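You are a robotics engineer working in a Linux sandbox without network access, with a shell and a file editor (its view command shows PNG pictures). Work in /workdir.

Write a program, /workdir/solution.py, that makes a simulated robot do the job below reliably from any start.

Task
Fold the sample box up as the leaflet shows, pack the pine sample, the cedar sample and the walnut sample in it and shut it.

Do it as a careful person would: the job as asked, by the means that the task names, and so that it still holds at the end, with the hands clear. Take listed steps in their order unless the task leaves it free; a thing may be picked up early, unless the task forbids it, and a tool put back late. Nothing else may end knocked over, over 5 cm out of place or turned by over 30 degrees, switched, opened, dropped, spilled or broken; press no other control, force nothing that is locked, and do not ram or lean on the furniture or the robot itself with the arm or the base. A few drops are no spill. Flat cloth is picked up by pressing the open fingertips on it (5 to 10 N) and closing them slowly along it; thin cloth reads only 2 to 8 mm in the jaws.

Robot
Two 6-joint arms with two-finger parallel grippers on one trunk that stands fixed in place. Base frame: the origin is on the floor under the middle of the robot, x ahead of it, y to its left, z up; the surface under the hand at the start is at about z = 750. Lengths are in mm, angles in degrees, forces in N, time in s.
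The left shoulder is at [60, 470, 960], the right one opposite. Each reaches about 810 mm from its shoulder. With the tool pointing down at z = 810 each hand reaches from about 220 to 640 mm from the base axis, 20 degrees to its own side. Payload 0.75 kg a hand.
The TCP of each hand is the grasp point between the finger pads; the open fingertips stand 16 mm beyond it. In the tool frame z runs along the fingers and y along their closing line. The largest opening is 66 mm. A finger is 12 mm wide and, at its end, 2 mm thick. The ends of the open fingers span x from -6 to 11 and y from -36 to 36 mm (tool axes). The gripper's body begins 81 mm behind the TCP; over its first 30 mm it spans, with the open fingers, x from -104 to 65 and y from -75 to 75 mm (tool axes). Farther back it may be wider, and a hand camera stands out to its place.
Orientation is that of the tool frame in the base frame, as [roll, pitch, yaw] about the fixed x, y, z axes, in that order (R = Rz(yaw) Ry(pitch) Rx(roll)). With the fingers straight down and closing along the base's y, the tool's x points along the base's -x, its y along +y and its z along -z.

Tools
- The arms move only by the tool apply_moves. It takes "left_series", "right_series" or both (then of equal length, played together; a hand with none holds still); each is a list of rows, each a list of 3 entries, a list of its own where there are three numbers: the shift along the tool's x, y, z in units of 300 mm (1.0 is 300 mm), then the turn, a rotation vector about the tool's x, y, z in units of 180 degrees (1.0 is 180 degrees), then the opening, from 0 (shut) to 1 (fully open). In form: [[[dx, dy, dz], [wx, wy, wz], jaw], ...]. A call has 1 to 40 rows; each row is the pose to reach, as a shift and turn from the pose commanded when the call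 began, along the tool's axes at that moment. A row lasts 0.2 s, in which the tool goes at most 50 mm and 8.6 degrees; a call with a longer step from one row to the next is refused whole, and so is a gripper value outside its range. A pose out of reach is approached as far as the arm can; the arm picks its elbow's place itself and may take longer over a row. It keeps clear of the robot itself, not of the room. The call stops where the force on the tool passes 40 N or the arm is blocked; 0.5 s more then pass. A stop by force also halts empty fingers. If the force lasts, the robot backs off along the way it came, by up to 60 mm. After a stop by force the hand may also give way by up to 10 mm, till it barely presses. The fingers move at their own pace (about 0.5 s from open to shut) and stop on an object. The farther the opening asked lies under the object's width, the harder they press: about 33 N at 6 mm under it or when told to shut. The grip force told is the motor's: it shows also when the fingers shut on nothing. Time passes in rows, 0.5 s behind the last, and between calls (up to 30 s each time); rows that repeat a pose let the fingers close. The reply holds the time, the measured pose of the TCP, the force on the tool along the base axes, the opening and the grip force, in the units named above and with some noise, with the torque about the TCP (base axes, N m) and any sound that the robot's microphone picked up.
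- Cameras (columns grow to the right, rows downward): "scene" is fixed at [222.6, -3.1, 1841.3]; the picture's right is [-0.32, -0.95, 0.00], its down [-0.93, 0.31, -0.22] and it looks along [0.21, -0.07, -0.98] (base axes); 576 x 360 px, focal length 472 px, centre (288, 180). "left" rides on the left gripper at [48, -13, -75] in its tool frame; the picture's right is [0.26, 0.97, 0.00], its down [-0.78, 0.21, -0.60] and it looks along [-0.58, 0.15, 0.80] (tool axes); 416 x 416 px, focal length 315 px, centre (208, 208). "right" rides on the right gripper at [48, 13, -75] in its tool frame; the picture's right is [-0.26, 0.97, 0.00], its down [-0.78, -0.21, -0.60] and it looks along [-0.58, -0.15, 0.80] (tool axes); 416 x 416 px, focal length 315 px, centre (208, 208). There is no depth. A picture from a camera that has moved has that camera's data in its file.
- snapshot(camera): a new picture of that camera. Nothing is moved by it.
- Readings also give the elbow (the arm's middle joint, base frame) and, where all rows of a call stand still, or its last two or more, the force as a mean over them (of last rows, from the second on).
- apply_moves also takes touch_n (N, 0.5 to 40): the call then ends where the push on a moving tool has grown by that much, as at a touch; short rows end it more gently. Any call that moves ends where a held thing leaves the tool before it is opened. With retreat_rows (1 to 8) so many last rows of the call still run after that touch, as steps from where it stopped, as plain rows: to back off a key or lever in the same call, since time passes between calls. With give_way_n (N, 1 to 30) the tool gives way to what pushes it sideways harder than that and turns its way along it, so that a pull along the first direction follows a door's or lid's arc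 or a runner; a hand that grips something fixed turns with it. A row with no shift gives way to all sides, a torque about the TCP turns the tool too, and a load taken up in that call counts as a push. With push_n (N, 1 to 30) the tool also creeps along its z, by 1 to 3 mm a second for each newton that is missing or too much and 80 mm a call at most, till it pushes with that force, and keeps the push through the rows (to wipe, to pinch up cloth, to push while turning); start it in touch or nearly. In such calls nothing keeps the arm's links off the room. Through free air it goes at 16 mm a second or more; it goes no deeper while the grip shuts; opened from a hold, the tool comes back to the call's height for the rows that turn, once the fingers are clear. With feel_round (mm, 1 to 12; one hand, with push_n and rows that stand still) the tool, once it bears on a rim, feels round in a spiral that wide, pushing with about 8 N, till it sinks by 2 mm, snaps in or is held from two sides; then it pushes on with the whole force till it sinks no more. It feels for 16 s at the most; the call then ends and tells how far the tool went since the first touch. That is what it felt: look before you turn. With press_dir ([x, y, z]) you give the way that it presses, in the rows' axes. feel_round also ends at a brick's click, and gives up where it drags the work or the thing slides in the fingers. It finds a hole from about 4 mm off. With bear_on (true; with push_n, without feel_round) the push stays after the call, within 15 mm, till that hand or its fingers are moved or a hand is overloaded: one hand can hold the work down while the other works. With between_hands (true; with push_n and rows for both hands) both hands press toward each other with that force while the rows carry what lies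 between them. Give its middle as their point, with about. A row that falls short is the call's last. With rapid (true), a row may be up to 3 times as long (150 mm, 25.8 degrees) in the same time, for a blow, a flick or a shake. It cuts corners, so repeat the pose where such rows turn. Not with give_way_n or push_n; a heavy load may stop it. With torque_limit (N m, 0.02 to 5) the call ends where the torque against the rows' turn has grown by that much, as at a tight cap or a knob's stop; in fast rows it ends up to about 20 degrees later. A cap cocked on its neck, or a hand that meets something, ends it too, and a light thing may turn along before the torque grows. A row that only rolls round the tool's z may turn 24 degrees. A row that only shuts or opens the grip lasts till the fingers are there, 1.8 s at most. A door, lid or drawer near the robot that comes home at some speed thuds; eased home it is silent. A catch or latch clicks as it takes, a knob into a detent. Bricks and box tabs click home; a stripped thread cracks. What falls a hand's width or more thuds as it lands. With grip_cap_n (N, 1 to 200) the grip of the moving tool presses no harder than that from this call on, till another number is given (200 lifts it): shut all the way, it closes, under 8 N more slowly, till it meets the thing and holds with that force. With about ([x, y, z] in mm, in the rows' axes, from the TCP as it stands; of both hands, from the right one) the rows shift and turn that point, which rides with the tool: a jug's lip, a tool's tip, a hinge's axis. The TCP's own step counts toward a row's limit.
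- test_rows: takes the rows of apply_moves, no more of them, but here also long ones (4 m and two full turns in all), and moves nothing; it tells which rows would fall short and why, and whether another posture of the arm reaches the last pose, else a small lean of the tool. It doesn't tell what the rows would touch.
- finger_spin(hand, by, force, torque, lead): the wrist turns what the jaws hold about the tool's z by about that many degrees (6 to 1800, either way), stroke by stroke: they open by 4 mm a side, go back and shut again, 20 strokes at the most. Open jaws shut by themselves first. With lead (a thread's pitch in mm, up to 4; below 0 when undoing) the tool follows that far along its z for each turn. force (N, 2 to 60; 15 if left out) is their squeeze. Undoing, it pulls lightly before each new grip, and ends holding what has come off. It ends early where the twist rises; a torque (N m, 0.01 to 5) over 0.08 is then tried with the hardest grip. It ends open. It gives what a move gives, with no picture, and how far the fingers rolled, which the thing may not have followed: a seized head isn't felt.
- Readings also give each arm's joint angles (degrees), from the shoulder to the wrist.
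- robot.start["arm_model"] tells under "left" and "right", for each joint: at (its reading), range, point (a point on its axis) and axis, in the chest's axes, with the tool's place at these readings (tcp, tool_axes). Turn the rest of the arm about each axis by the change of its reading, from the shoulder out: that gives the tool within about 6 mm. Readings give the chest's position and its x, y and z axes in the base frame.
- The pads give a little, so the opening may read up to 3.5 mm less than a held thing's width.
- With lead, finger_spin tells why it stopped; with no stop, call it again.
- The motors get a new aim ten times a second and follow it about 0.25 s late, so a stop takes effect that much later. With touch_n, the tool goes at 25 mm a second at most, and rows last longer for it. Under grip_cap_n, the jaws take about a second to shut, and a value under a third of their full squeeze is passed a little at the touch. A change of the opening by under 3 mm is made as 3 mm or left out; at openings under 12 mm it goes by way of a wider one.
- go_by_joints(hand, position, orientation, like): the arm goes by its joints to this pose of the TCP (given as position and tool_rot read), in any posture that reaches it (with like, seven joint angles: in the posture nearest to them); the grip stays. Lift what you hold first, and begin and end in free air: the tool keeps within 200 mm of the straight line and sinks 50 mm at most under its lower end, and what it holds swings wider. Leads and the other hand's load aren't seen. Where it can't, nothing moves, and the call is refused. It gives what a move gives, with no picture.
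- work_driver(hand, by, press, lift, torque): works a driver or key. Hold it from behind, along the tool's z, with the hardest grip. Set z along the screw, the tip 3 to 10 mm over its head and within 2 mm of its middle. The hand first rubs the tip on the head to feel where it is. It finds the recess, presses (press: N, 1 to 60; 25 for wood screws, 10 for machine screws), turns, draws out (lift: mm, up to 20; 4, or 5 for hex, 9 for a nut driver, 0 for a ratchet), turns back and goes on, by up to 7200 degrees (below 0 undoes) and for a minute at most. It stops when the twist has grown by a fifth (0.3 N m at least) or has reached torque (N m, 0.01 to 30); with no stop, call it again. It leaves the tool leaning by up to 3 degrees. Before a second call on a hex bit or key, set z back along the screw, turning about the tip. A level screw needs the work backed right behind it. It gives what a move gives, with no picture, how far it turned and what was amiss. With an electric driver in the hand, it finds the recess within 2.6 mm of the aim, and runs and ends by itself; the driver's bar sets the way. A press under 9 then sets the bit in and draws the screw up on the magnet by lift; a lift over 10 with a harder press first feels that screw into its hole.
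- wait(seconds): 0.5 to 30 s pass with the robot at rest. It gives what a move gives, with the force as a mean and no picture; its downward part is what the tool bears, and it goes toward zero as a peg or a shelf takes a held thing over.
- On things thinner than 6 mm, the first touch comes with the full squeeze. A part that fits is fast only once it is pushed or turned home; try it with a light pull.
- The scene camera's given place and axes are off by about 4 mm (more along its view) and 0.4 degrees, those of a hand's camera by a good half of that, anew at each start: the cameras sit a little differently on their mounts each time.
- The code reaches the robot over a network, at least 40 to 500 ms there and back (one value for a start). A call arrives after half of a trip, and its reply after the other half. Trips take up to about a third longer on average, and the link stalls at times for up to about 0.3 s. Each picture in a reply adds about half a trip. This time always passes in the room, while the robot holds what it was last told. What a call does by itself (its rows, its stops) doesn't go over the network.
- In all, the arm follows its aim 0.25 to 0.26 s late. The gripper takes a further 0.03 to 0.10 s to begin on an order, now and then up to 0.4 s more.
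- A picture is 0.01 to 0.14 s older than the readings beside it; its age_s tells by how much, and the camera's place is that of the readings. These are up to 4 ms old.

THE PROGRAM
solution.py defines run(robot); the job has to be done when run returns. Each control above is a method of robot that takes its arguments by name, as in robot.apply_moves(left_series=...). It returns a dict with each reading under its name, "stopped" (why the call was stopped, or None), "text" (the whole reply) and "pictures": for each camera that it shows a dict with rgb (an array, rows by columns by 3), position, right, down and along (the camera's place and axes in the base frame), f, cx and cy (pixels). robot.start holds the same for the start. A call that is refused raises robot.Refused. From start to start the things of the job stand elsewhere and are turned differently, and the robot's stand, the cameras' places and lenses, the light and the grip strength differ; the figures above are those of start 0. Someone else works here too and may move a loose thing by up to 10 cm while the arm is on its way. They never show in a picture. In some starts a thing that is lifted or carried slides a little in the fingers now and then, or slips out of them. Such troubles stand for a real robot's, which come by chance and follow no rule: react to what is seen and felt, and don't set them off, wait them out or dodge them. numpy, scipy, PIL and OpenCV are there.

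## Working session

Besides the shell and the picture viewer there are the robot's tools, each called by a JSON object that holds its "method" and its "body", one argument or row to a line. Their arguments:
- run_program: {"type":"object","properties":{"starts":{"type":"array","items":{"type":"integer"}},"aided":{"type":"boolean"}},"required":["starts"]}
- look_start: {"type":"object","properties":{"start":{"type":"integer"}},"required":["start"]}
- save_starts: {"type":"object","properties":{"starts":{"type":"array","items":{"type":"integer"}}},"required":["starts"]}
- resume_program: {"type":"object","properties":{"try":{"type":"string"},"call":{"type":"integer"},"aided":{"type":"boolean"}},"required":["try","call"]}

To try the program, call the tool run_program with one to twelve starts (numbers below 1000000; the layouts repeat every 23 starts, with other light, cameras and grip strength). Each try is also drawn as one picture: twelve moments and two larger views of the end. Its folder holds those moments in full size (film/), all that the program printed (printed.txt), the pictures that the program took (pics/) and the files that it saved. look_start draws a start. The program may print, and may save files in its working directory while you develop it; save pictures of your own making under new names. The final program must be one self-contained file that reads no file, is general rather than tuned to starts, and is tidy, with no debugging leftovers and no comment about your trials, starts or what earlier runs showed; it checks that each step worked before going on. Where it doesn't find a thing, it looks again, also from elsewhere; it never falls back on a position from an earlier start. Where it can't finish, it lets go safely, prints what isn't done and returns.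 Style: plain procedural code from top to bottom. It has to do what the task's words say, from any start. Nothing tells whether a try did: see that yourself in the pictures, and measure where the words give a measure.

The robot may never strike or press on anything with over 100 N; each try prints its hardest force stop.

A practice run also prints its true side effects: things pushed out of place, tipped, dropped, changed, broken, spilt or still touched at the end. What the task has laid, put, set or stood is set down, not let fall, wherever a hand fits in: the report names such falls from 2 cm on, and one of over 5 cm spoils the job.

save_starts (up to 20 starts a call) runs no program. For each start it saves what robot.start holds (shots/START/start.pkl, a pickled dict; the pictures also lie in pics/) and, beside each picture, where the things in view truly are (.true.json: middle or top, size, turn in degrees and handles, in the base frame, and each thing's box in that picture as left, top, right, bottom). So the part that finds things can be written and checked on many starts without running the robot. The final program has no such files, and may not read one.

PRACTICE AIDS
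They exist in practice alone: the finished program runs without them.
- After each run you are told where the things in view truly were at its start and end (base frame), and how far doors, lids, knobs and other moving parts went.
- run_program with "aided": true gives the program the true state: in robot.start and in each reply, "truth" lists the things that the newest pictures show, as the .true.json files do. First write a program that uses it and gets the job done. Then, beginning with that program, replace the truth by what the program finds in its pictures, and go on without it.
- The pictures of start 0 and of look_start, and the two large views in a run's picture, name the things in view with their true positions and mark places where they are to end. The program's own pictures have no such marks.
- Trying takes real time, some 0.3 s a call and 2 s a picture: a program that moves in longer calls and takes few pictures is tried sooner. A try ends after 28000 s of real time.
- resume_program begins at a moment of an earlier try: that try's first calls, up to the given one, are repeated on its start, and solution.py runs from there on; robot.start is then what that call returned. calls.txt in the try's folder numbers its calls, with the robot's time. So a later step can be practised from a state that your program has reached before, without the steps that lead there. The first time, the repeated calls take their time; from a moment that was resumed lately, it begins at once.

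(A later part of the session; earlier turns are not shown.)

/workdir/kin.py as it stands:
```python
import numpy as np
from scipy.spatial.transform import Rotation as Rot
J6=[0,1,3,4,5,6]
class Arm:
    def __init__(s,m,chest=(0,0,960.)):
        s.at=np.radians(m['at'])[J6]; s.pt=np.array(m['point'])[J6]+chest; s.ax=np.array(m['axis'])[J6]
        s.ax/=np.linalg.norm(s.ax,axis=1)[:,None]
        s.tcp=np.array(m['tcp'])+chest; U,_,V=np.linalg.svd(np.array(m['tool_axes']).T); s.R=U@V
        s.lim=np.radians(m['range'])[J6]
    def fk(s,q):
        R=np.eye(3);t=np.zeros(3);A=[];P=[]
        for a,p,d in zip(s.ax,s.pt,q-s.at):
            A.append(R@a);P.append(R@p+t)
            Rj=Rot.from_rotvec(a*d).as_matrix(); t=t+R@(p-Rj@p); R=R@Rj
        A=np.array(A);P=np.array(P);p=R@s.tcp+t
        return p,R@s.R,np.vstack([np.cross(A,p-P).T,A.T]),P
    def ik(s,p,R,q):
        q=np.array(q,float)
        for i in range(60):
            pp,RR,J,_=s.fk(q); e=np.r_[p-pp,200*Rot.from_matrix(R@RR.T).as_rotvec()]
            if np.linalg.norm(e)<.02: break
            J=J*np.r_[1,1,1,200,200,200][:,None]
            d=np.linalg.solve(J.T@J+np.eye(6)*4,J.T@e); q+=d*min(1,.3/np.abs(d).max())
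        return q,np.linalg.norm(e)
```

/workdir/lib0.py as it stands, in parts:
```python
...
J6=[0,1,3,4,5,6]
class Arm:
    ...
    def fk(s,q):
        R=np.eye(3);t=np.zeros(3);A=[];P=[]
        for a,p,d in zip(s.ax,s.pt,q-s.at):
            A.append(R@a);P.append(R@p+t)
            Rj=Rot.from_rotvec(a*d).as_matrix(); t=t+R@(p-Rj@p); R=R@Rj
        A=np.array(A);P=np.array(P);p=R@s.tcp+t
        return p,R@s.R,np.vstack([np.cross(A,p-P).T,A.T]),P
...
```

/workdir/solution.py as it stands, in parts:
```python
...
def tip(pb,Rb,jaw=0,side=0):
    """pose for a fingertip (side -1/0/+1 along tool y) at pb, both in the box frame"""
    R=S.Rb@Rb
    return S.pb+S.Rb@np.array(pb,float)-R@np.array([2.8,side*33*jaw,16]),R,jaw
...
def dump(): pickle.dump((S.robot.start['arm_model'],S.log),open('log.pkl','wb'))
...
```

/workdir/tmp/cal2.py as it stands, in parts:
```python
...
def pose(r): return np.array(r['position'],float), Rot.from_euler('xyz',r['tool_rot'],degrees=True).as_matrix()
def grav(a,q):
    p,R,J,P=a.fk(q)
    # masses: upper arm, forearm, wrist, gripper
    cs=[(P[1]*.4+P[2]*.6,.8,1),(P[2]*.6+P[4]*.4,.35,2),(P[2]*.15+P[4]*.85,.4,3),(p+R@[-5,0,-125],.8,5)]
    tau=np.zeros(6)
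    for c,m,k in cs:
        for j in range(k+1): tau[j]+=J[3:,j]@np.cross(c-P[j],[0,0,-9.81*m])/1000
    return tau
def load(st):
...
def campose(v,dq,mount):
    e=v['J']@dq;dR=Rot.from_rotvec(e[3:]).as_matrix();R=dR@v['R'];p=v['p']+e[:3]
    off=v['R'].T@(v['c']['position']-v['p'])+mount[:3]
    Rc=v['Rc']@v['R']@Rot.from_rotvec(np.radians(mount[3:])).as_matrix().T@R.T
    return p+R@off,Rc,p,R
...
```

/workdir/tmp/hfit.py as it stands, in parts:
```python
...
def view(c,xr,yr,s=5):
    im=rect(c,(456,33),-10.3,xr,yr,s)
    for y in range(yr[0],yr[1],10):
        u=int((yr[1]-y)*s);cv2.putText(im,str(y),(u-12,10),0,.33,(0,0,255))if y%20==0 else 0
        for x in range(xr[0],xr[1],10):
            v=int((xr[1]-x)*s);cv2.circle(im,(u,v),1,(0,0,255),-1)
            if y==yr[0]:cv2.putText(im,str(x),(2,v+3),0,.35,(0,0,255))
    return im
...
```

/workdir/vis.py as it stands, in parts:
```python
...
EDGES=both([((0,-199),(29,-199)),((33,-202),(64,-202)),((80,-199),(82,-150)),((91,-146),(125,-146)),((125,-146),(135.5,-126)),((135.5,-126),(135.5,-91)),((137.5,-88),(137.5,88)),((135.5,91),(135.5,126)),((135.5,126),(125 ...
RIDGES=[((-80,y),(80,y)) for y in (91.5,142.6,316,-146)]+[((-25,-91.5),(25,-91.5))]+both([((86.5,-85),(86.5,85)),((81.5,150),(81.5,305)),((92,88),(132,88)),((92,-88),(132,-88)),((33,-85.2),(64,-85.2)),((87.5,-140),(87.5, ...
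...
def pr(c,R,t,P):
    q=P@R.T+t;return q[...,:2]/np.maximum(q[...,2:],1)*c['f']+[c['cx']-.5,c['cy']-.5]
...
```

```bash
cd /workdir
python3 -c "
import pickle,numpy as np
np.set_printoptions(suppress=True,precision=1,linewidth=200)
s=pickle.load(open('shots/0/start.pkl','rb'))
for k,v in s['arm_model']['left'].items(): print(k,v)
print(s.keys())
for i in range(23):
    s=pickle.load(open(f'shots/{i}/start.pkl','rb'));print(i,s['chest position'],s['left_position'],s['right_position'],s['pictures']['left']['f'],s['pictures']['right']['f'])
"; cat tmp/truths.py; python3 tmp/truths.py; head -20 runs/017_start8/calls.txt
```

```text
at [55.71, 34.34, 0.0, 55.16, 0.08, 91.87, 55.37]
range [[-175.0, 175.0], [-104.0, 70.0], [0.0, 0.0], [2.0, 178.0], [-175.0, 175.0], [-105.0, 126.0], [-175.0, 175.0]]
point [[60.0, 470.0, -48.0], [60.0, 470.0, 0.0], [60.0, 470.0, 0.0], [183.0, 289.6, 214.1], [295.7, 124.3, 215.9], [352.0, 41.7, 216.7], [350.5, 43.7, 112.0]]
axis [[0.0, 0.0, -1.0], [0.8262, 0.5634, 0.0], [0.0, 0.0, 0.0], [0.8262, 0.5634, 0.0], [-0.5633, 0.8262, -0.0087], [0.8262, 0.5633, -0.0013], [0.0147, -0.0191, 0.9997]]
slides [False, False, False, False, False, False, False]
tcp [349.2, 45.5, 17.0]
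tool_axes [[-0.9999, 0.005, 0.014], [0.0053, 0.9998, 0.0191], [-0.0139, 0.0191, -0.9997]]
dict_keys(['stopped', 'text', 't', 'left_position', 'left_tool_rot', 'left_force', 'left_ft_torque', 'left_width', 'left_finger_force', 'left_joint angles', 'left_elbow', 'right_position', 'right_tool_rot', 'right_force', 'right_ft_torque', 'right_width', 'right_finger_force', 'right_joint angles', 'right_elbow', 'chest position', 'chest axes', 'pictures', 'arm_model'])
0 [-0.1, 0.0, 960.1] [349.2, 45.5, 977.0] [396.2, -267.9, 976.6] 315.0 315.0
1 [-0.0, 0.1, 959.8] [350.3, 43.3, 1030.0] [433.1, -364.5, 1011.9] 315.0 315.0
2 [0.1, -0.1, 959.8] [351.6, 22.2, 951.0] [382.3, -435.4, 1020.1] 315.0 315.0
3 [0.1, -0.0, 960.0] [350.7, 27.9, 951.0] [423.8, -331.4, 1038.7] 315.0 315.0
4 [-0.0, 0.2, 960.2] [286.3, 38.0, 1058.1] [344.9, -280.4, 1084.2] 315.0 315.0
5 [-0.0, -0.0, 960.0] [350.8, 29.0, 951.6] [350.7, -376.6, 1031.3] 315.0 315.0
6 [0.1, 0.1, 960.1] [352.1, 18.3, 951.2] [440.2, -356.0, 984.8] 315.0 315.0
7 [0.2, 0.0, 960.1] [344.1, 78.9, 991.0] [396.8, -292.8, 981.8] 315.0 315.0
8 [0.0, 0.2, 960.0] [347.8, 59.9, 993.2] [311.3, -279.7, 1083.7] 315.0 315.0
9 [0.1, 0.0, 960.0] [351.5, 20.2, 951.4] [359.6, -401.0, 1082.6] 315.0 315.0
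10 [0.1, 0.0, 960.0] [286.5, -19.7, 950.7] [320.7, -269.3, 1085.1] 315.0 315.0
11 [-0.1, 0.1, 960.1] [350.9, 25.0, 951.5] [441.8, -363.2, 1022.3] 315.0 315.0
12 [0.0, -0.1, 959.9] [351.8, 16.4, 951.2] [403.2, -329.6, 1055.3] 315.0 315.0
13 [0.1, -0.1, 959.9] [286.9, 35.7, 1036.5] [366.9, -323.3, 1074.4] 315.0 315.0
14 [0.1, 0.1, 960.0] [288.0, 20.4, 1044.6] [339.8, -243.5, 1080.4] 315.0 315.0
15 [-0.1, -0.1, 959.9] [349.5, 45.5, 991.7] [465.5, -373.2, 983.0] 315.0 315.0
16 [-0.1, 0.1, 959.9] [351.5, 19.6, 950.7] [356.7, -355.0, 995.9] 315.0 315.0
17 [0.1, 0.0, 960.0] [342.7, 84.2, 982.2] [326.9, -260.9, 1080.5] 315.0 315.0
18 [0.0, -0.1, 959.9] [351.2, 20.9, 951.7] [357.9, -277.8, 1069.1] 315.0 315.0
19 [0.1, -0.1, 960.0] [352.0, 8.1, 951.3] [375.6, -319.6, 1060.0] 315.0 315.0
20 [-0.1, 0.2, 960.0] [347.1, 63.0, 1021.2] [418.9, -357.3, 1053.5] 315.0 315.0
21 [0.1, -0.1, 960.0] [286.8, 37.3, 1065.5] [351.8, -225.3, 1068.2] 315.0 315.0
22 [-0.1, -0.0, 960.0] [349.1, 52.1, 987.1] [343.7, -236.8, 1009.4] 315.0 315.0
import json,glob,numpy as np,pickle
allp={}
for s in range(23):
    T={}
    for f in glob.glob(f'shots/{s}/pics/*.true.json'):
        for t in json.load(open(f))['things']: T[t['name']]=t
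    b=T['sample box']
    st=pickle.load(open(f'shots/{s}/start.pkl','rb'))
    sc=st['pictures']['scene']
    print(s,'box',b['centre'],b['size'],b['yaw'],'|',*[ (n[0],T[n+' sample']['centre'][:2],T[n+' sample']['yaw']) for n in ('pine','cedar','walnut') if n+' sample' in T],'| chest',st['chest position'], 'cam',sc['position'].round(),sc['f'])
    ax=None
    for n in ('sample box back wall',):
        ax=np.array(T[n]['axis'])
    y=np.radians(b['yaw']); 
    R=np.array([[np.cos(y),-np.sin(y),0],[np.sin(y),np.cos(y),0],[0,0,1]])
    c=np.array(b['centre'])
    for n,t in T.items():
        if 'pivot' in t:
            allp.setdefault(n,[]).append(np.r_[R.T@(np.array(t['centre'])-c),R.T@(np.array(t['pivot'])-c),R.T@np.array(t['axis']),R.T@(np.array(t.get('handles',[c])[0])-c), t['shut_open']])
        elif not n.endswith('sample') and n!='sample box': allp.setdefault(n,[]).append(np.r_[R.T@(np.array(t.get('centre',t.get('top')))-c),t['size']])
np.set_printoptions(suppress=True,linewidth=200,precision=1)
for n,v in allp.items():
    v=np.array(v); print(n,len(v),np.median(v,0),v.std(0).max().round(1))
0 box [456.0, 33.0, 751.0] [173.0, 183.0, 3.0] -10.0 | ('p', [325.0, -287.0], -91.0) ('c', [509.0, -255.0], -90.0) ('w', [571.0, -342.0], -80.0) | chest [-0.1, 0.0, 960.1] cam [ 223.   -3. 1841.] 472.4
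1 box [441.0, 37.0, 751.0] [173.0, 183.0, 3.0] -10.0 | ('p', [374.0, -253.0], -72.0) ('c', [467.0, -335.0], -108.0) ('w', [547.0, -300.0], -84.0) | chest [-0.0, 0.1, 959.8] cam [ 135.  735. 1372.] 379.8
2 box [467.0, 12.0, 751.0] [173.0, 183.0, 3.0] 13.0 | ('p', [369.0, -282.0], -70.0) ('c', [476.0, -330.0], -95.0) ('w', [563.0, -276.0], -79.0) | chest [0.1, -0.1, 959.8] cam [  35. -422. 1652.] 426.6
3 box [401.0, 5.0, 751.0] [173.0, 183.0, 3.0] -13.0 | ('p', [365.0, -332.0], -92.0) ('c', [447.0, -291.0], -92.0) ('w', [576.0, -228.0], -76.0) | chest [0.1, -0.0, 960.0] cam [-128.  473. 1477.] 434.9
4 box [420.0, -1.0, 751.0] [173.0, 183.0, 3.0] 13.0 | ('p', [338.0, -282.0], -108.0) ('c', [428.0, -296.0], -67.0) ('w', [570.0, -284.0], -88.0) | chest [-0.0, 0.2, 960.2] cam [ 203. -682. 1442.] 494.5
5 box [420.0, 15.0, 751.0] [173.0, 183.0, 3.0] 7.0 | ('p', [358.0, -317.0], -94.0) ('c', [462.0, -292.0], -87.0) ('w', [594.0, -193.0], -91.0) | chest [-0.0, -0.0, 960.0] cam [  38. -460. 1581.] 393.9
6 box [488.0, -5.0, 751.0] [173.0, 183.0, 3.0] 12.0 | ('p', [309.0, -184.0], -80.0) ('c', [484.0, -326.0], -90.0) ('w', [587.0, -314.0], -108.0) | chest [0.1, 0.1, 960.1] cam [   76. -1320.  1912.] 494.5
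7 box [474.0, 46.0, 751.0] [173.0, 183.0, 3.0] 8.0 | ('p', [334.0, -297.0], -104.0) ('c', [439.0, -285.0], -111.0) ('w', [590.0, -323.0], -52.0) | chest [0.2, 0.0, 960.1] cam [ 175.  713. 1548.] 357.4
8 box [452.0, 20.0, 751.0] [173.0, 183.0, 3.0] 0.0 | ('p', [316.0, -282.0], -103.0) ('c', [440.0, -281.0], -108.0) ('w', [534.0, -278.0], -90.0) | chest [0.0, 0.2, 960.0] cam [ 129. -954. 1662.] 494.5
9 box [429.0, -27.0, 751.0] [173.0, 183.0, 3.0] 6.0 | ('p', [336.0, -298.0], -63.0) ('c', [478.0, -308.0], -90.0) ('w', [557.0, -262.0], -119.0) | chest [0.1, 0.0, 960.0] cam [-365.  569. 1705.] 494.5
10 box [415.0, 32.0, 751.0] [173.0, 183.0, 3.0] 1.0 | ('p', [345.0, -292.0], -109.0) ('c', [449.0, -342.0], -102.0) ('w', [571.0, -330.0], -74.0) | chest [0.1, 0.0, 960.0] cam [ 218.  661. 1543.] 342.3
11 box [426.0, 21.0, 751.0] [173.0, 183.0, 3.0] 9.0 | ('p', [342.0, -305.0], -108.0) ('c', [502.0, -342.0], -120.0) ('w', [602.0, -254.0], -96.0) | chest [-0.1, 0.1, 960.1] cam [ 315.  690. 1488.] 346.3
12 box [386.0, -4.0, 751.0] [173.0, 183.0, 3.0] 5.0 | ('p', [354.0, -311.0], -85.0) ('c', [454.0, -314.0], -83.0) ('w', [572.0, -326.0], -118.0) | chest [0.0, -0.1, 959.9] cam [ 265.  677. 1514.] 350.0
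13 box [407.0, 33.0, 751.0] [173.0, 183.0, 3.0] 17.0 | ('p', [355.0, -329.0], -91.0) ('c', [463.0, -239.0], -94.0) ('w', [566.0, -263.0], -99.0) | chest [0.1, -0.1, 959.9] cam [ 156.  653. 1523.] 334.0
14 box [453.0, 42.0, 751.0] [173.0, 183.0, 3.0] 19.0 | ('p', [371.0, -297.0], -70.0) ('c', [467.0, -294.0], -62.0) ('w', [588.0, -279.0], -114.0) | chest [0.1, 0.1, 960.0] cam [ 229. -669. 1479.] 431.9
15 box [405.0, 35.0, 751.0] [173.0, 183.0, 3.0] 2.0 | ('p', [362.0, -259.0], -61.0) ('c', [508.0, -316.0], -121.0) ('w', [589.0, -198.0], -86.0) | chest [-0.1, -0.1, 959.9] cam [-399. 1135. 1827.] 494.5
16 box [441.0, 10.0, 751.0] [173.0, 183.0, 3.0] -11.0 | ('p', [329.0, -266.0], -115.0) ('c', [418.0, -266.0], -74.0) ('w', [557.0, -261.0], -75.0) | chest [-0.1, 0.1, 959.9] cam [ -23. -577. 1929.] 494.5
17 box [470.0, 45.0, 751.0] [173.0, 183.0, 3.0] -9.0 | ('p', [400.0, -302.0], -76.0) ('c', [474.0, -278.0], -87.0) ('w', [539.0, -311.0], -81.0) | chest [0.1, 0.0, 960.0] cam [-153. -960. 2115.] 494.5
18 box [420.0, 11.0, 751.0] [173.0, 183.0, 3.0] -22.0 | ('p', [316.0, -256.0], -90.0) ('c', [536.0, -317.0], -87.0) ('w', [613.0, -305.0], -107.0) | chest [0.0, -0.1, 959.9] cam [  40. -691. 1952.] 494.5
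19 box [396.0, 12.0, 751.0] [173.0, 183.0, 3.0] 15.0 | ('p', [372.0, -276.0], -93.0) ('c', [440.0, -309.0], -89.0) ('w', [577.0, -272.0], -76.0) | chest [0.1, -0.1, 960.0] cam [ -40. -692. 1850.] 494.5
20 box [392.0, 28.0, 751.0] [173.0, 183.0, 3.0] 5.0 | ('p', [394.0, -252.0], -98.0) ('c', [494.0, -246.0], -91.0) ('w', [588.0, -267.0], -116.0) | chest [-0.1, 0.2, 960.0] cam [ 147. -449. 1628.] 393.4
21 box [468.0, 25.0, 751.0] [173.0, 183.0, 3.0] 8.0 | ('p', [333.0, -211.0], -111.0) ('c', [478.0, -281.0], -123.0) ('w', [597.0, -329.0], -74.0) | chest [0.1, -0.1, 960.0] cam [ 109.  525. 1649.] 345.7
22 box [415.0, 30.0, 751.0] [173.0, 183.0, 3.0] -28.0 | ('p', [391.0, -268.0], -98.0) ('c', [481.0, -254.0], -55.0) ('w', [583.0, -164.0], -83.0) | chest [-0.1, -0.0, 960.0] cam [ 280.  713. 1419.] 387.5
sample box inside 23 [  0.   2.   2. 146. 146.] 0.5
sample box left side 23 [-112.3    0.3    0.   -86.6    0.3    0.     0.     1.     0.     0.     0.     0.    90.     0. ] 0.6
sample box left back ear 23 [-111.7  116.9    0.  -112.7   88.4    0.     1.    -0.     0.  -101.4  138.9    0.    90.     0. ] 0.7
sample box left front ear 23 [-112.1 -117.3    0.  -113.   -88.     0.    -1.     0.     0.  -102.1 -140.     0.    90.     0. ] 0.8
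sample box inner wall 22 [  -0.4 -174.6    0.    -0.3 -149.5    0.    -1.     0.     0.    -0.3 -191.7    0.    90.     0. ] 0.9
sample box wall top 23 [  -0.4 -146.1    0.    -0.3 -142.6    0.    -1.     0.     0.     0.     0.     0.    90.     0. ] 0.9
sample box back wall 23 [  0.3 117.3   0.    0.1  91.7   0.    1.   -0.    0.    0.    0.    0.   90.    0. ] 0.6
sample box front wall 23 [  -0.3 -117.2    0.    -0.4  -91.6    0.    -1.     0.     0.     0.     0.     0.    90.     0. ] 0.7
sample box right front ear 12 [ 112.1 -117.5    0.   112.6  -88.1    0.    -1.    -0.     0.   107.6 -140.1    0.    90.     0. ] 0.8
sample box right side 23 [112.2  -0.4   0.   86.4  -0.1   0.   -0.   -1.    0.    0.    0.    0.   90.    0. ] 0.7
sample box left lid wing 19 [-101.3  233.     0.   -81.5  229.5    0.     0.     1.     0.  -116.1  244.5    0.    90.     0. ] 1.1
sample box right back ear 22 [112.1 116.6   0.  112.8  88.1   0.    1.   -0.    0.  108.  138.5   0.   90.    0. ] 0.9
sample box lid 17 [  0.8 229.2   0.    0.3 142.6   0.    1.   -0.    0.    0.    0.    0.   90.    0. ] 1.1
1 2.2 s go_by_joints
2 3.7 s go_by_joints
3 6.3 s apply_moves
4 6.4 s snapshot
5 7.2 s apply_moves
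6 8.0 s apply_moves
7 9.2 s apply_moves
8 9.3 s snapshot
9 10.2 s apply_moves
10 11.0 s apply_moves
11 12.4 s apply_moves
12 12.5 s snapshot
13 13.3 s apply_moves
14 14.1 s apply_moves
15 15.9 s apply_moves
16 16.1 s snapshot
17 16.9 s apply_moves
18 17.7 s apply_moves
19 19.9 s apply_moves
20 20.0 s snapshot
```

```bash
cd /workdir; cat > tmp/cal3.py <<'EOF'
import sys; sys.path.insert(0,'.');sys.path.insert(0,'tmp')
from cal2 import *
import vis
# joint fit of both hands with per-line offsets
lines=EDGES+RIDGES
def lid(k): return k if k<100 else len(EDGES)+k-100
def key(k):
    a,b=lines[lid(k)]; return (k>=100,tuple(sorted([(abs(a[0]),a[1]),(abs(b[0]),b[1])])))
for st in(8,1):
    pb,yaw,res=pickle.load(open(f'tmp/cal{st}.pkl','rb'));M=pickle.load(open(f'runs/017_start{st}/log.pkl','rb'))[0]
    V=[];keys={}
    for h,rd,c,Rw,pw,m in res:
        if np.linalg.norm(pw-c['position'])>20 or len(m[0])<300: continue
        a=Arm(M[h]);q=np.radians(rd['joint angles'])[J6];p,R=pose(rd);Rc=np.array([c['right'],c['down'],c['along']]);U,_,W=np.linalg.svd(Rc);Rc=U@W
        k=np.where(abs(m[4])<1.5)[0][::3];P=m[0][k].copy();ids=m[3][k]
        n=[]
        for i,P_ in zip(ids,P):
            A,B=np.array(lines[lid(i)],float);d=(B-A)/np.linalg.norm(B-A);nn=np.array([d[1],-d[0],0])
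            if i>=100 and nn@P_<0: nn=-nn
            n.append(nn)
        n=np.array(n);cb=Rot.from_euler('z',-yaw,degrees=True).apply(pw-pb)
        P[(ids<100)&(((cb-P)*n).sum(1)>0),2]=0
        V.append(dict(h=h=='right',q=q,p=p,R=R,J=a.fk(q)[2],tau=grav(a,q),c=c,Rc=Rc,P=P,n=n,id=np.array([keys.setdefault(key(i),len(keys)) for i in ids]),T=m[1][k],N=m[2][k]))
    def f(x,per=False):
        Rb=Rot.from_euler('z',yaw+x[2],degrees=True).as_matrix();b=pb+[x[0],x[1],0];r=[]
        for v in V:
            y=x[3+12*v['h']:15+12*v['h']]
            pc,Rc,_,_=campose(v,np.radians(y[:6]+x[27:33]*v['tau']),y[6:]);r.append(((pr(v['c'],Rc@Rb,Rc@(b-pc),v['P']+v['n']*x[33:][v['id']][:,None])-v['T'])*v['N']).sum(1))
        if per: return r
        return np.concatenate(r+[x[:3]*5,x[3:27]*np.tile([1]*6+[1]*3+[10]*3,2),x[27:33]*2,x[33:]*3])
    o=least_squares(f,np.zeros(33+len(keys)),loss='soft_l1',f_scale=1);x=o.x
    r=f(x,True);print(st,'rms',np.median([np.std(k) for k in r]).round(2),'box',x[:3],'\n',x[3:15],'\n',x[15:27],'\nflex',x[27:33])
    print({k:round(x[33+i],1) for k,i in sorted(keys.items())})
EOF
time python3 tmp/cal3.py | sed 's/np.float64//g; s/np.False_/E/g; s/np.True_/R/g'
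```

```text
8 rms 0.43 box [-0.64  3.36  0.61] 
 [-0.68 -0.58  0.54  0.84  0.44 -2.51  1.85 -2.42  2.24  0.19 -0.24  0.05] 
 [-0.73 -0.36  0.4   3.12 -1.44  0.63 -0.26  0.73 -0.86  0.01 -0.04 -0.03] 
flex [-0.    0.02  0.02  0.11 -0.16 -0.92]
{(E, ((0, -199), (29, -199))): (-0.7), (E, ((0, 359), (67, 359))): (-0.1), (E, ((33, -202), (64, -202))): (-0.7), (E, ((67, 359), (78, 317))): (-1.0), (E, ((80, -199), (82, -150))): (0.8), (E, ((83, 309), (125.5, 292))): (0.3), (E, ((91, -146), (125, -146))): (1.3), (E, ((100, 146), (125, 146))): (0.6), (E, ((125, -146), (135.5, -126))): (0.7), (E, ((125, 146), (135.5, 126))): (0.6), (E, ((125.5, 195), (125.5, 292))): (-0.3), (E, ((135.5, -126), (135.5, -91))): (-0.3), (E, ((135.5, 91), (135.5, 126))): (0.0), (E, ((137.5, -88), (137.5, 88))): (-0.3), (R, ((25, -91.5), (25, -91.5))): (0.6), (R, ((33, -85.2), (64, -85.2))): (-0.6), (R, ((80, -146), (80, -146))): (2.7), (R, ((80, 91.5), (80, 91.5))): (0.0), (R, ((80, 142.6), (80, 142.6))): (0.0), (R, ((80, 316), (80, 316))): (-0.1), (R, ((81.5, 150), (81.5, 305))): (0.5), (R, ((86.5, -85), (86.5, 85))): (-0.2), (R, ((87.5, -140), (87.5, -95))): (1.2), (R, ((87.5, 95), (87.5, 140))): (0.7), (R, ((92, -88), (132, -88))): (-0.9), (R, ((92, 88), (132, 88))): (0.0)}
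1 rms 0.53 box [ 0.78  2.07 -0.05] 
 [-0.3  -0.38  0.13  0.04  0.29  5.96  0.38 -1.08 -3.97 -0.21 -0.28  0.  ] 
 [-1.28 -0.51 -0.69  4.19  1.38 -0.6   0.94  0.52  0.22 -0.36 -0.09 -0.09] 
flex [-0.    0.04  0.01  0.65  0.25  0.12]
{(E, ((0, -199), (29, -199))): (-1.2), (E, ((0, 359), (67, 359))): (-0.9), (E, ((33, -202), (64, -202))): (-1.2), (E, ((67, 359), (78, 317))): (-1.4), (E, ((80, -199), (82, -150))): (0.9), (E, ((83, 309), (125.5, 292))): (-0.1), (E, ((91, -146), (125, -146))): (1.4), (E, ((100, 146), (125, 146))): (0.7), (E, ((125, -146), (135.5, -126))): (0.8), (E, ((125, 146), (135.5, 126))): (0.6), (E, ((125.5, 195), (125.5, 292))): (-0.5), (E, ((135.5, -126), (135.5, -91))): (0.2), (E, ((135.5, 91), (135.5, 126))): (0.1), (E, ((137.5, -88), (137.5, 88))): (-0.1), (R, ((25, -91.5), (25, -91.5))): (0.3), (R, ((33, -85.2), (64, -85.2))): (-0.6), (R, ((80, -146), (80, -146))): (2.6), (R, ((80, 91.5), (80, 91.5))): (0.3), (R, ((80, 142.6), (80, 142.6))): (0.3), (R, ((80, 316), (80, 316))): (-0.5), (R, ((81.5, 150), (81.5, 305))): (0.3), (R, ((86.5, -85), (86.5, 85))): (-0.2), (R, ((87.5, -140), (87.5, -95))): (1.2), (R, ((87.5, 95), (87.5, 140))): (0.7), (R, ((92, -88), (132, -88))): (-1.1), (R, ((92, 88), (132, 88))): (0.4)}
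real	0m6.437s
user	0m10.316s
sys	0m0.139s
```

```bash
cd /workdir; mkdir -p src; cat > src/10_arm.py <<'EOF'
"""Folds the sample box, packs the three wood samples in it and shuts it."""
from types import SimpleNamespace

import cv2
import numpy as np
from scipy import ndimage
from scipy.optimize import least_squares
from scipy.spatial.transform import Rotation

TABLE = 750.0
JOINTS = [0, 1, 3, 4, 5, 6]                              # the readings that belong to real joints
SPRING = np.array([82.0, 250, 220, 30, 70, 21])          # N m / rad
LAG = np.radians([0.25, 0.68, 0.5, 0.2, 0.17, 0.4])      # by which friction keeps each joint behind
SAG = np.radians([0.0, 0.16, 0.13, 0.0, 0.0, 0.0])       # per N m of the arm's own weight
OPENING = 66.0

state = SimpleNamespace(robot=None, reply=None, box=np.array([430.0, 20.0, 0.0]))
hands = {}


class Trouble(Exception):
    """A step did not work."""


# ---------------------------------------------------------------- geometry

def turn(axis, degrees):
    """Rotation matrix about 'x', 'y' or 'z'."""
    return Rotation.from_euler(axis, degrees, degrees=True).as_matrix()


def spin(vector):
    """Rotation matrix of a rotation vector."""
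    return cv2.Rodrigues(np.asarray(vector, float))[0]


def rotvec(matrix):
    return Rotation.from_matrix(matrix).as_rotvec()


def lean(toward, tilt, heading):
    """Tool axes: fingers down, tipped toward an azimuth, with the hand camera looking along the heading."""
    return turn('z', toward) @ turn('y', -tilt) @ turn('z', heading - toward) @ np.diag([-1.0, 1, -1])


def box_frame(box=None):
    x, y, yaw = state.box if box is None else box
    return np.array([x, y, TABLE]), turn('z', yaw)


# ---------------------------------------------------------------- arm model

def forward(hand, q):
    """TCP, tool axes, Jacobian and joint points for the joint angles q."""
    rot, shift, axes, points = np.eye(3), np.zeros(3), [], []
    for axis, point, angle in zip(hand.axes, hand.points, q - hand.zero):
        axes.append(rot @ axis)
        points.append(rot @ point + shift)
        joint = spin(axis * angle)
        shift = shift + rot @ (point - joint @ point)
        rot = rot @ joint
    axes, points, tcp = np.array(axes), np.array(points), rot @ hand.tcp + shift
    return tcp, rot @ hand.tool, np.vstack([np.cross(axes, tcp - points).T, axes.T]), points


def inverse(hand, tcp, rot, q):
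    """Joint angles for a tool pose, found from q on, and what is left of the distance."""
    weight = np.array([1, 1, 1, 200, 200, 200.0])
    for _ in range(60):
        p, r, jacobian, _ = forward(hand, q)
        miss = np.r_[tcp - p, rotvec(rot @ r.T)] * weight
        if np.linalg.norm(miss) < 0.02:
            break
        jacobian = jacobian * weight[:, None]
        step = np.linalg.solve(jacobian.T @ jacobian + 4 * np.eye(6), jacobian.T @ miss)
        q = q + step * min(1, 0.3 / np.abs(step).max())
    return q, np.linalg.norm(miss)


def own_weight(hand, q):
    """Torque of the arm's weight at each joint, in N m."""
    tcp, rot, jacobian, p = forward(hand, q)
    torque = np.zeros(6)
    for centre, mass, last in ((0.4 * p[1] + 0.6 * p[2], 0.8, 1), (0.6 * p[2] + 0.4 * p[4], 0.35, 2),
                               (0.15 * p[2] + 0.85 * p[4], 0.4, 3), (tcp - 125 * rot[:, 2], 0.8, 5)):
        moments = np.cross(centre - p[:last + 1], [0, 0, -9.81e-3 * mass])
        torque[:last + 1] += (moments * jacobian[3:, :last + 1].T).sum(1)
    return torque


def make_hand(name, start):
    model, chest = start['arm_model'][name], np.array([0, 0, 960.0])
    axes = np.array(model['axis'])[JOINTS]
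    u, _, v = np.linalg.svd(np.array(model['tool_axes']).T)
    return SimpleNamespace(
        name=name, sign=1 if name == 'left' else -1, zero=np.radians(model['at'])[JOINTS],
        axes=axes / np.linalg.norm(axes, axis=1)[:, None], points=np.array(model['point'])[JOINTS] + chest,
        tcp=np.array(model['tcp']) + chest, tool=u @ v, limits=np.radians(model['range'])[JOINTS],
        offset=np.zeros(6), mount=np.zeros(6), bias=np.zeros(6), drag=np.zeros(6), order=None, aim=None)


def read_pose(hand):
    rot = Rotation.from_euler('xyz', state.reply[hand.name + '_tool_rot'], degrees=True).as_matrix()
    return np.array(state.reply[hand.name + '_position'], float), rot


def read_joints(hand):
    return inverse(hand, *read_pose(hand), np.radians(state.reply[hand.name + '_joint angles'])[JOINTS])[0]


def fingertip(jaw, finger):
    """The end of a finger in tool axes; finger is -1 or 1, or 0 for the point between the two."""
    return np.array([2.8, finger * jaw * OPENING / 2, 16.0])


def tip_now(hand, finger=0):
    """Where a fingertip truly is, in the box's frame."""
    tcp, rot, _, _ = forward(hand, read_joints(hand) + hand.offset)
    origin, axes = box_frame()
    return (tcp + rot @ fingertip(state.reply[hand.name + '_width'] / OPENING, finger) - origin) @ axes


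# ---------------------------------------------------------------- motion

def room_aim(tip, rot, jaw=0.0, finger=0, push=(0, 0, 0)):
    """A place for a fingertip, with the force that it is to exert there, in the robot's base frame."""
    return SimpleNamespace(tip=np.array(tip, float), rot=rot, jaw=jaw, finger=finger, push=np.array(push, float))


def aim(tip, rot, jaw=0.0, finger=0, push=(0, 0, 0), box=None):
    """The same, given in the box's frame."""
    origin, axes = box_frame(box)
    return room_aim(origin + axes @ tip, axes @ rot, jaw, finger, axes @ push)


def tip_of(goal, finger):
    return goal.tip + goal.rot @ (fingertip(goal.jaw, finger) - fingertip(goal.jaw, goal.finger))


def between(a, b, share):
    start = tip_of(a, b.finger)
    return room_aim(start + (b.tip - start) * share, a.rot @ spin(rotvec(a.rot.T @ b.rot) * share),
                    a.jaw + (b.jaw - a.jaw) * share, b.finger, a.push + (b.push - a.push) * share)


def joints_for(hand, goal, q):
    """The joint readings at which the hand truly is at the goal."""
    q, miss = inverse(hand, goal.tip - goal.rot @ fingertip(goal.jaw, goal.finger), goal.rot, q + hand.offset)
    if miss > 1:
        raise Trouble('a pose is out of the %s arm\'s reach' % hand.name)
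    return q - hand.offset


def order_for(hand, goal, q):
    """The pose to command so that the soft arm, against its weight and friction, rests at q and pushes as asked."""
    jacobian = forward(hand, q)[2]
    lever = goal.rot @ fingertip(goal.jaw, goal.finger)
    torque = (jacobian[:3].T @ goal.push + jacobian[3:].T @ np.cross(lever, goal.push)) / 1000
    return forward(hand, q + torque / SPRING - SAG * own_weight(hand, q) + LAG * hand.drag + hand.bias)[:2]


def adopt_pose(hand):
    """Takes the measured pose as the commanded one, as the robot does after a stop."""
    hand.order = read_pose(hand)
    tcp, rot, _, _ = forward(hand, read_joints(hand) + hand.offset)
    jaw = hand.aim.jaw if hand.aim else min(1.0, state.reply[hand.name + '_width'] / OPENING)
    hand.aim = room_aim(tcp + rot @ fingertip(jaw, 0), rot, jaw)


def move(step=30.0, swing=6.5, rest=0, left=None, right=None, **options):
    """Takes one or both hands through their aims, by at most step mm and swing degrees a row."""
    paths = {name: list(path) if isinstance(path, (list, tuple)) else [path]
             for name, path in (('left', left), ('right', right)) if path is not None}
    goals = {name: [hands[name].aim] for name in paths}
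    for i in range(max(len(path) for path in paths.values())):
        legs = {name: (goals[name][-1], path[min(i, len(path) - 1)]) for name, path in paths.items()}
        count = max(max(np.linalg.norm(b.tip - tip_of(a, b.finger)) / step, np.linalg.norm(b.push - a.push) / 6,
                        np.degrees(np.linalg.norm(rotvec(a.rot.T @ b.rot))) / swing, 1) for a, b in legs.values())
        count = int(np.ceil(count - 1e-6))
        for name, (a, b) in legs.items():
            goals[name] += [between(a, b, k / count) for k in range(1, count + 1)]
    rows = {}
    for name in paths:
        hand, q = hands[name], read_joints(hands[name])
        rows[name] = []
        for goal in goals[name][1:] + goals[name][-1:] * rest:
            q, before = joints_for(hand, goal, q), q
            hand.drag = np.clip(hand.drag + (q - before) / np.radians(0.15), -1, 1)
            rows[name].append((order_for(hand, goal, q), goal))
    send(rows, **options)


def send(rows, **options):
    """Plays rows of (commanded pose, aim), 40 to a call."""
    for first in range(0, max(len(r) for r in rows.values()), 40):
        series = {}
        for name, all_rows in rows.items():
            hand, part = hands[name], all_rows[first:first + 40]
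            p0, r0 = hand.order
            series[name + '_series'] = [[list((p - p0) @ r0 / 300), list(rotvec(r0.T @ r) / np.pi), float(goal.jaw)]
                                        for (p, r), goal in part]
        try:
            state.reply = state.robot.apply_moves(**series, **options, **({'rapid': True} if too_long(series) else {}))
        except state.robot.Refused as refusal:
            raise Trouble('a move was refused: %s' % refusal)
        for name, all_rows in rows.items():
            hands[name].order, hands[name].aim = all_rows[first:first + 40][-1]
        trace(rows)
        if state.reply['stopped']:
            for hand in hands.values():
                adopt_pose(hand)
            raise Trouble('a move was stopped: %s' % state.reply['stopped'])


def too_long(series):
    for rows in series.values():
        shifts = np.diff([[0, 0, 0]] + [row[0] for row in rows], axis=0) * 300
        turns = Rotation.from_rotvec(np.array([[0, 0, 0]] + [row[1] for row in rows]) * np.pi)
        if np.linalg.norm(shifts, axis=1).max() > 49 or np.degrees((turns[:-1].inv() * turns[1:]).magnitude()).max() > 8.5:
            return True
    return False


def settle(*names, within=1.5, tries=4):
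    """In free air, corrects the hands until their fingertips are where they were aimed."""
    for _ in range(tries):
        todo = {}
        for name in names:
            hand, q = hands[name], read_joints(hands[name])
            miss = joints_for(hand, hand.aim, q) - q
            if np.linalg.norm(forward(hand, q)[2][:3] @ miss) > within:
                hand.bias += miss * np.where(miss * hand.drag > 0, 0.9, 0.3)
                todo[name] = hand.aim
        if not todo:
            break
        move(**todo)


def travel(name, goal):
    """Goes by the joints, through free air; this also tells the program which pose is commanded."""
    hand = hands[name]
    facing = np.arctan2(hand.sign * 470 - goal.tip[1], goal.tip[0] - 60)
    q = joints_for(hand, goal, np.array([facing, 0.4, 1.5, 0, 1.2, facing]))
    hand.drag = np.sign(q - read_joints(hand))
    tcp, rot = order_for(hand, goal, q)
    try:
        state.reply = state.robot.go_by_joints(
            hand=name, position=list(tcp), orientation=list(Rotation.from_matrix(rot).as_euler('xyz', degrees=True)),
            like=list(np.degrees(np.insert(q, 2, 0))))
    except state.robot.Refused as refusal:
        raise Trouble('a move was refused: %s' % refusal)
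    hand.order, hand.aim = (tcp, rot), goal
    trace({name: 0})

EOF
cat > src/20_see.py <<'EOF'

# ---------------------------------------------------------------- pictures of the flat blank

def mirrored(lines):
    return lines + [((-b[0], b[1]), (-a[0], a[1])) for a, b in lines]


def along_lines(lines):
    """Points along lines on the blank's upper face, with the normal to the right of each line."""
    points, normals = [], []
    for a, b in np.array(lines, float):
        length = np.linalg.norm(b - a)
        way = (b - a) / length
        for distance in np.linspace(2, length - 2, max(2, int(length / 3))):
            points.append([*(a + way * distance), 3.0])
            normals.append([way[1], -way[0], 0.0])
    return np.array(points), np.array(normals)


HALF_OUTLINE = [(0, -198), (81, -198), (83, -149), (88, -147), (126, -147), (135.5, -127), (137.3, -89), (137.3, 89),
                (135.5, 127), (126, 147), (84, 147), (100, 159), (125.2, 195), (125.2, 292), (83, 309), (77, 317),
                (66, 358.5), (0, 358.5)]
OUTLINE = np.array(HALF_OUTLINE + [(-x, y) for x, y in HALF_OUTLINE[::-1]])
RIMS = along_lines(mirrored([
    ((0, -198), (29, -198)), ((33, -201), (64, -201)), ((80.8, -198), (82.8, -150)), ((91, -147), (125, -147)),
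    ((125.7, -146.4), (136, -126.3)), ((135.5, -126), (135.5, -91)), ((137.3, -88), (137.3, 88)),
    ((135.5, 91), (135.5, 126)), ((136, 126.3), (125.7, 146.4)), ((125, 146.8), (100, 146.8)),
    ((125.1, 195), (125.1, 292)), ((125.5, 292), (83, 309)), ((76.9, 316.7), (65.9, 358.7)), ((66, 358.5), (0, 358.5))]))
CREASES = along_lines([((-80, y), (80, y)) for y in (91.6, 142.7, 315.7)] + [((-25, -91.8), (25, -91.8))] + mirrored([
    ((86.4, -85), (86.4, 85)), ((81.8, 150), (81.8, 305)), ((92, 88), (132, 88)), ((92, -87.5), (132, -87.5)),
    ((33, -84.7), (64, -84.7)), ((88.5, -140), (88.5, -95)), ((88.3, 95), (88.3, 140))]))


def take_view(name):
    """A hand camera's picture, as lightness and redness, with what is needed to tell where it was taken from."""
    hand = hands[name]
    picture = state.robot.snapshot(camera=name)['pictures'][name]
    smooth = ndimage.gaussian_filter(picture['rgb'].astype(float), (0.8, 0.8, 0)) + 4
    light = np.log(smooth.sum(2))
    u, _, v = np.linalg.svd(np.array([picture['right'], picture['down'], picture['along']]).T)
    tcp, rot = read_pose(hand)
    return SimpleNamespace(
        hand=hand, q=read_joints(hand), place=(np.array(picture['position']) - tcp) @ rot, axes=rot.T @ u @ v,
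        f=picture['f'], centre=np.array([picture['cx'], picture['cy']]) - 0.5, rgb=smooth, light=light,
        red=np.log(smooth[..., 0] / smooth[..., 2]), clear=(light > np.percentile(light, 75) - 0.75).astype(float))


def camera_of(view, box=None, offset=None, mount=None):
    """The camera's place and axes in the box's frame."""
    offset = view.hand.offset if offset is None else offset
    mount = view.hand.mount if mount is None else mount
    tcp, rot, _, _ = forward(view.hand, view.q + offset)
    origin, axes = box_frame(box)
    return (tcp + rot @ (view.place + mount[:3]) - origin) @ axes, axes.T @ rot @ spin(mount[3:]) @ view.axes


def project(view, camera, points):
    local = (points - camera[0]) @ camera[1]
    return local[..., :2] / np.maximum(local[..., 2:], 1) * view.f + view.centre


def sample(image, pixels):
    return ndimage.map_coordinates(image, [pixels[..., 1], pixels[..., 0]], order=1)


def match_outline(view, camera, span, turns):
    """The shift and turn of the blank, from where it is thought to lie, at which its rim fits the picture best."""
    cell, n = 2.0, int(span / 2)
    xs, ys = np.arange(-230 - span, 230 + span, cell), np.arange(-250 - span, 410 + span, cell)
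    grid = np.stack([*np.meshgrid(xs, ys), np.full((len(ys), len(xs)), 2.0)], -1)
    pixels = project(view, camera, grid)
    clear = (sample(ndimage.minimum_filter(view.clear, 5), pixels) > 0.99).astype(np.float32)
    red = sample(view.red, pixels).astype(np.float32)
    mean = cv2.blur(red * clear, (13, 13)) / (cv2.blur(clear, (13, 13)) + 1e-3)
    contrast = np.clip((red - mean) / 0.06, -1, 1) * clear
    best = (-np.inf, None)
    for yaw in turns:
        inside = np.zeros(clear.shape, np.uint8)
        corners = (OUTLINE @ turn('z', yaw)[:2, :2].T - [xs[0], ys[0]]) / cell
        cv2.fillPoly(inside, [np.int32(corners * 16)], 1, shift=4)
        inside = inside.astype(np.float32)
        score = cv2.matchTemplate(contrast, (inside - cv2.blur(inside, (13, 13)))[n:-n, n:-n], cv2.TM_CCORR)
        row, column = np.unravel_index(score.argmax(), score.shape)
        if score.max() > best[0]:
            best = score.max(), np.array([(column - n) * cell, (row - n) * cell, yaw])
    return best


def find_lines(view, camera, reach):
    """Points of the flat blank's rim and creases, the pixels where they are seen, and the lines' normals there."""
    found = []
    across = np.arange(-reach - 4, reach + 4.01, 0.25)
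    for (points, normals), is_rim in ((RIMS, True), (CREASES, False)):
        points = points.copy()
        if is_rim:
            points[((camera[0] - points) * normals).sum(1) > 0, 2] = 0
        pixels = project(view, camera, points[:, None] + normals[:, None] * across[None, :, None])
        clear = sample(view.clear, pixels)
        profile = ndimage.uniform_filter1d(sample(view.red if is_rim else view.light, pixels), 3, axis=0)
        if is_rim:
            mean = ndimage.uniform_filter1d(profile, 13, axis=1)
            strength = (mean[:, 10:-22] - mean[:, 22:-10]) / 0.08
        else:
            mean = ndimage.uniform_filter1d(profile, 7, axis=1)
            strength = (np.minimum(profile[:, :-32], profile[:, 32:]) - mean[:, 16:-16]) / 0.02
        peak = strength.argmax(1)
        good = (clear.mean(1) > 0.85) & (clear[:, 0] > 0.9) & (clear[:, -1] > 0.9)
        good &= (strength.max(1) > 1) & (peak > 0) & (peak < strength.shape[1] - 1)
        way = project(view, camera, points + np.cross(normals, [0, 0, 1])) - project(view, camera, points)
        way = way[:, ::-1] * [-1, 1] / (np.linalg.norm(way, axis=1)[:, None] + 1e-9)
        found.append((points[good], pixels[np.arange(len(peak)), peak + 16][good], way[good]))
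    return [np.concatenate(part) for part in zip(*found)]


def line_misses(view, camera, lines):
    return ((project(view, camera, lines[0]) - lines[1]) * lines[2]).sum(1)


def lock_on_blank(view, span=50, turns=range(-8, 9, 2)):
    """The camera pose, free of the arm's readings, from which the flat blank looks as it does in the view."""
    camera = camera_of(view)
    x, y, yaw = match_outline(view, camera, span, turns)[1]
    camera = (camera[0] - [x, y, 0]) @ turn('z', yaw), turn('z', -yaw) @ camera[1]
    for reach in (10, 7, 5, 4, 3):
        lines = find_lines(view, camera, reach)

        def misses(change):
            moved = camera[0] + change[:3], spin(change[3:]) @ camera[1]
            return np.r_[line_misses(view, moved, lines), change[:3] * 0.05, change[3:] * 10]
        change = least_squares(misses, np.zeros(6), loss='cauchy', f_scale=reach / 4, x_scale=[3] * 3 + [0.01] * 3).x
        camera = camera[0] + change[:3], spin(change[3:]) @ camera[1]
    view.lines = find_lines(view, camera, 2.5)
    view.fit = np.sum(np.abs(line_misses(view, camera, view.lines)) < 1)
    return camera


def solve_arms(views):
    """Fits the joints' zero errors, the cameras' seats and the blank's place to the lines seen."""
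    spread = np.r_[np.radians([0.5, 0.5, 0.5, 3, 1.5, 4]), 1.5, 1.5, 3.5, np.radians([0.25] * 3)]
    start = state.box.copy()

    def parts(x, name):
        values = x[3:15] * spread if name == 'left' else x[15:27] * spread
        return values[:6], values[6:]

    def misses(x):
        return np.concatenate([line_misses(v, camera_of(v, start + x[:3], *parts(x, v.hand.name)), v.lines)
                               for v in views] + [x[3:] * 3, x[:3] * 0.01])
    x = least_squares(misses, np.zeros(27), loss='soft_l1', f_scale=3).x
    x = least_squares(misses, x, loss='cauchy', f_scale=2).x
    state.box = start + x[:3]
    for name, hand in hands.items():
        hand.offset, hand.mount = parts(x, name)
    return [np.median(np.abs(line_misses(v, camera_of(v), v.lines))) for v in views]


def view_aim(name, target, distance, rot):
    """The aim at which a hand's camera looks at a point of the box from a distance."""
    sign = hands[name].sign
    camera = np.array([*target, 0.0]) - rot @ [-0.58, 0.15 * sign, 0.8] * distance
    return aim(camera + rot @ (fingertip(1, 0) - [48, -13 * sign, -75]), rot, 1.0)

EOF
cat > src/dev.py <<'EOF'

import pickle, os
np.set_printoptions(suppress=True,precision=1,linewidth=200)
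state.calls=0; state.verbose=True
def trace(rows):
    r=state.reply
    extra=[l for l in r['text'].split('\n') if not l.startswith(('t:','left_','right_','chest','left joints','right joints','stops so'))]
    if not(state.verbose or extra): return
    o,ax=box_frame()
    for n in rows:
        h=hands[n];t=tip_now(h,h.aim.finger);R=forward(h,read_joints(h)+h.offset)[1]
        print('#%d %s %.0f'%(state.calls,n[0],r['t']),'tip',t,'e',t-(h.aim.tip-o)@ax,'r%.1f'%np.degrees(np.linalg.norm(rotvec(R@h.aim.rot.T))),'F',np.round(np.array(r[n+'_force'])@ax).astype(int),'w%.0f'%r[n+'_width'],*extra)
class Wrap:
    def __init__(s,r): s.r=r; s.Refused=r.Refused; s.start=r.start
    def __getattr__(s,k):
        def f(**kw):
            state.calls+=1; return getattr(s.r,k)(**kw)
        return f
def things(r):
    t=r.get('truth',[]); t=t['things'] if isinstance(t,dict) else t
    return {x['name'].replace('sample box ',''):x for x in t}
def truth(*cams):
    T={}
    for c in cams or('scene',): T.update(things(state.robot.snapshot(camera=c)))
    b=T.get('sample box',{})
    print('  T',b.get('centre'),b.get('yaw'),b.get('tilt'),{''.join(w[0] for w in k.split()):round(v['now']) for k,v in T.items() if 'now' in v and abs(v['now'])>=1})
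    return T
def save(tag):
    pickle.dump(({k:v for k,v in vars(state).items() if k not in('robot','reply')},hands),open('state_%s.pkl'%tag,'wb')); print('SAVED',tag,'call',state.calls)
def begin(robot):
    state.robot=Wrap(robot); state.reply=robot.start
    if SAVED:
        s,h=pickle.loads(SAVED); vars(state).update(s); hands.update(h)
        if 'left_position' not in state.reply: state.reply=state.robot.wait(seconds=.5)
    else:
        for n in('left','right'): hands[n]=make_hand(n,robot.start); adopt_pose(hands[n])
EOF
cat > mk.py <<'EOF'
import sys,glob
s=''.join(open(f).read() for f in sorted(glob.glob('src/[0-9]*.py')))+open('src/dev.py').read()
s+='SAVED=%r\n'%(open(sys.argv[1],'rb').read() if len(sys.argv)>1 else None)+open('body.py').read()
open('solution.py','w').write(s);compile(s,'solution.py','exec')
EOF
cat > off.py <<'EOF'
import glob,pickle
exec(''.join(open(f).read() for f in sorted(glob.glob('/workdir/src/[0-9]*.py'))))
np.set_printoptions(suppress=True,precision=1,linewidth=200)
state.reply=pickle.load(open('/workdir/shots/0/start.pkl','rb'))
for n in('left','right'): hands[n]=make_hand(n,state.reply); adopt_pose(hands[n])
def trace(r): pass
def reach(n,g):
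    h=hands[n];f=np.arctan2(h.sign*470-g.tip[1],g.tip[0]-60)
    tcp=g.tip-g.rot@fingertip(g.jaw,g.finger);d=np.linalg.norm(tcp-200*g.rot[:,2]-[60,470*h.sign,960])
    q,e=inverse(h,tcp,g.rot,np.array([f,.4,1.5,0,1.2,f-np.arctan2(-g.rot[1,0],-g.rot[0,0])*-1]))
    return round(d),np.degrees(q).round().astype(int),round(e,1)
EOF
cat > tmp/t.py <<'EOF'
exec(open('off.py').read())
state.box=np.array([456,33,-10.])
for n,L in (('left',[((0,150),330,lean(-50,5,-90)),((0,130),300,lean(-50,5,0)),((0,150),280,lean(20,35,-140)),((0,150),280,lean(-110,35,40)),((0,160),280,lean(130,30,-60))]),
            ('right',[((0,-60),330,lean(50,5,90)),((0,-60),300,lean(50,5,0)),((0,-60),280,lean(-20,35,140)),((0,-60),280,lean(110,35,-40)),((0,-60),280,lean(-130,30,60))])):
    for t,d,R in L:
        g=view_aim(n,t,d,R);print(n,g.tip,reach(n,g))
EOF
python3 tmp/t.py
```

```text
left [464.2 343.6 910.5] (442, array([ 16,  14,  97,   4,  65, -86]), np.float64(0.0))
left [339.8 162.9 893.4] (426, array([ 47,  14, 102,   1,  60,  36]), np.float64(0.0))
left [476.1 248.  916.4] (403, array([ 40,  12, 108, -40,  43, -84]), np.float64(0.0))
left [443.7 181.2 925.5] (503, array([22, 29, 79, 35, 80, 43]), np.float64(0.0))
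left [457.8 219.2 925.4] (590, array([ 37,  51,  38, -13, 119, -36]), np.float64(0.0))
right [ 373.1 -173.1  910.5] (447, array([ 44,  15,  96,   0,  64, -36]), np.float64(0.0))
right [314.5  19.6 893.4] (556, array([63, 40, 58, -2, 77, 73]), np.float64(0.0))
right [416.9 -87.3 916.4] (528, array([ 61,  35,  70, -36,  78, 300]), np.float64(0.0))
right [409.4 -13.5 925.5] (519, array([42, 32, 73, 35, 59, 78]), np.float64(0.0))
right [411.3 -44.1 925.4] (678, array([ 49,  62,  19,   4, 128,   0]), np.float64(74.0))
```

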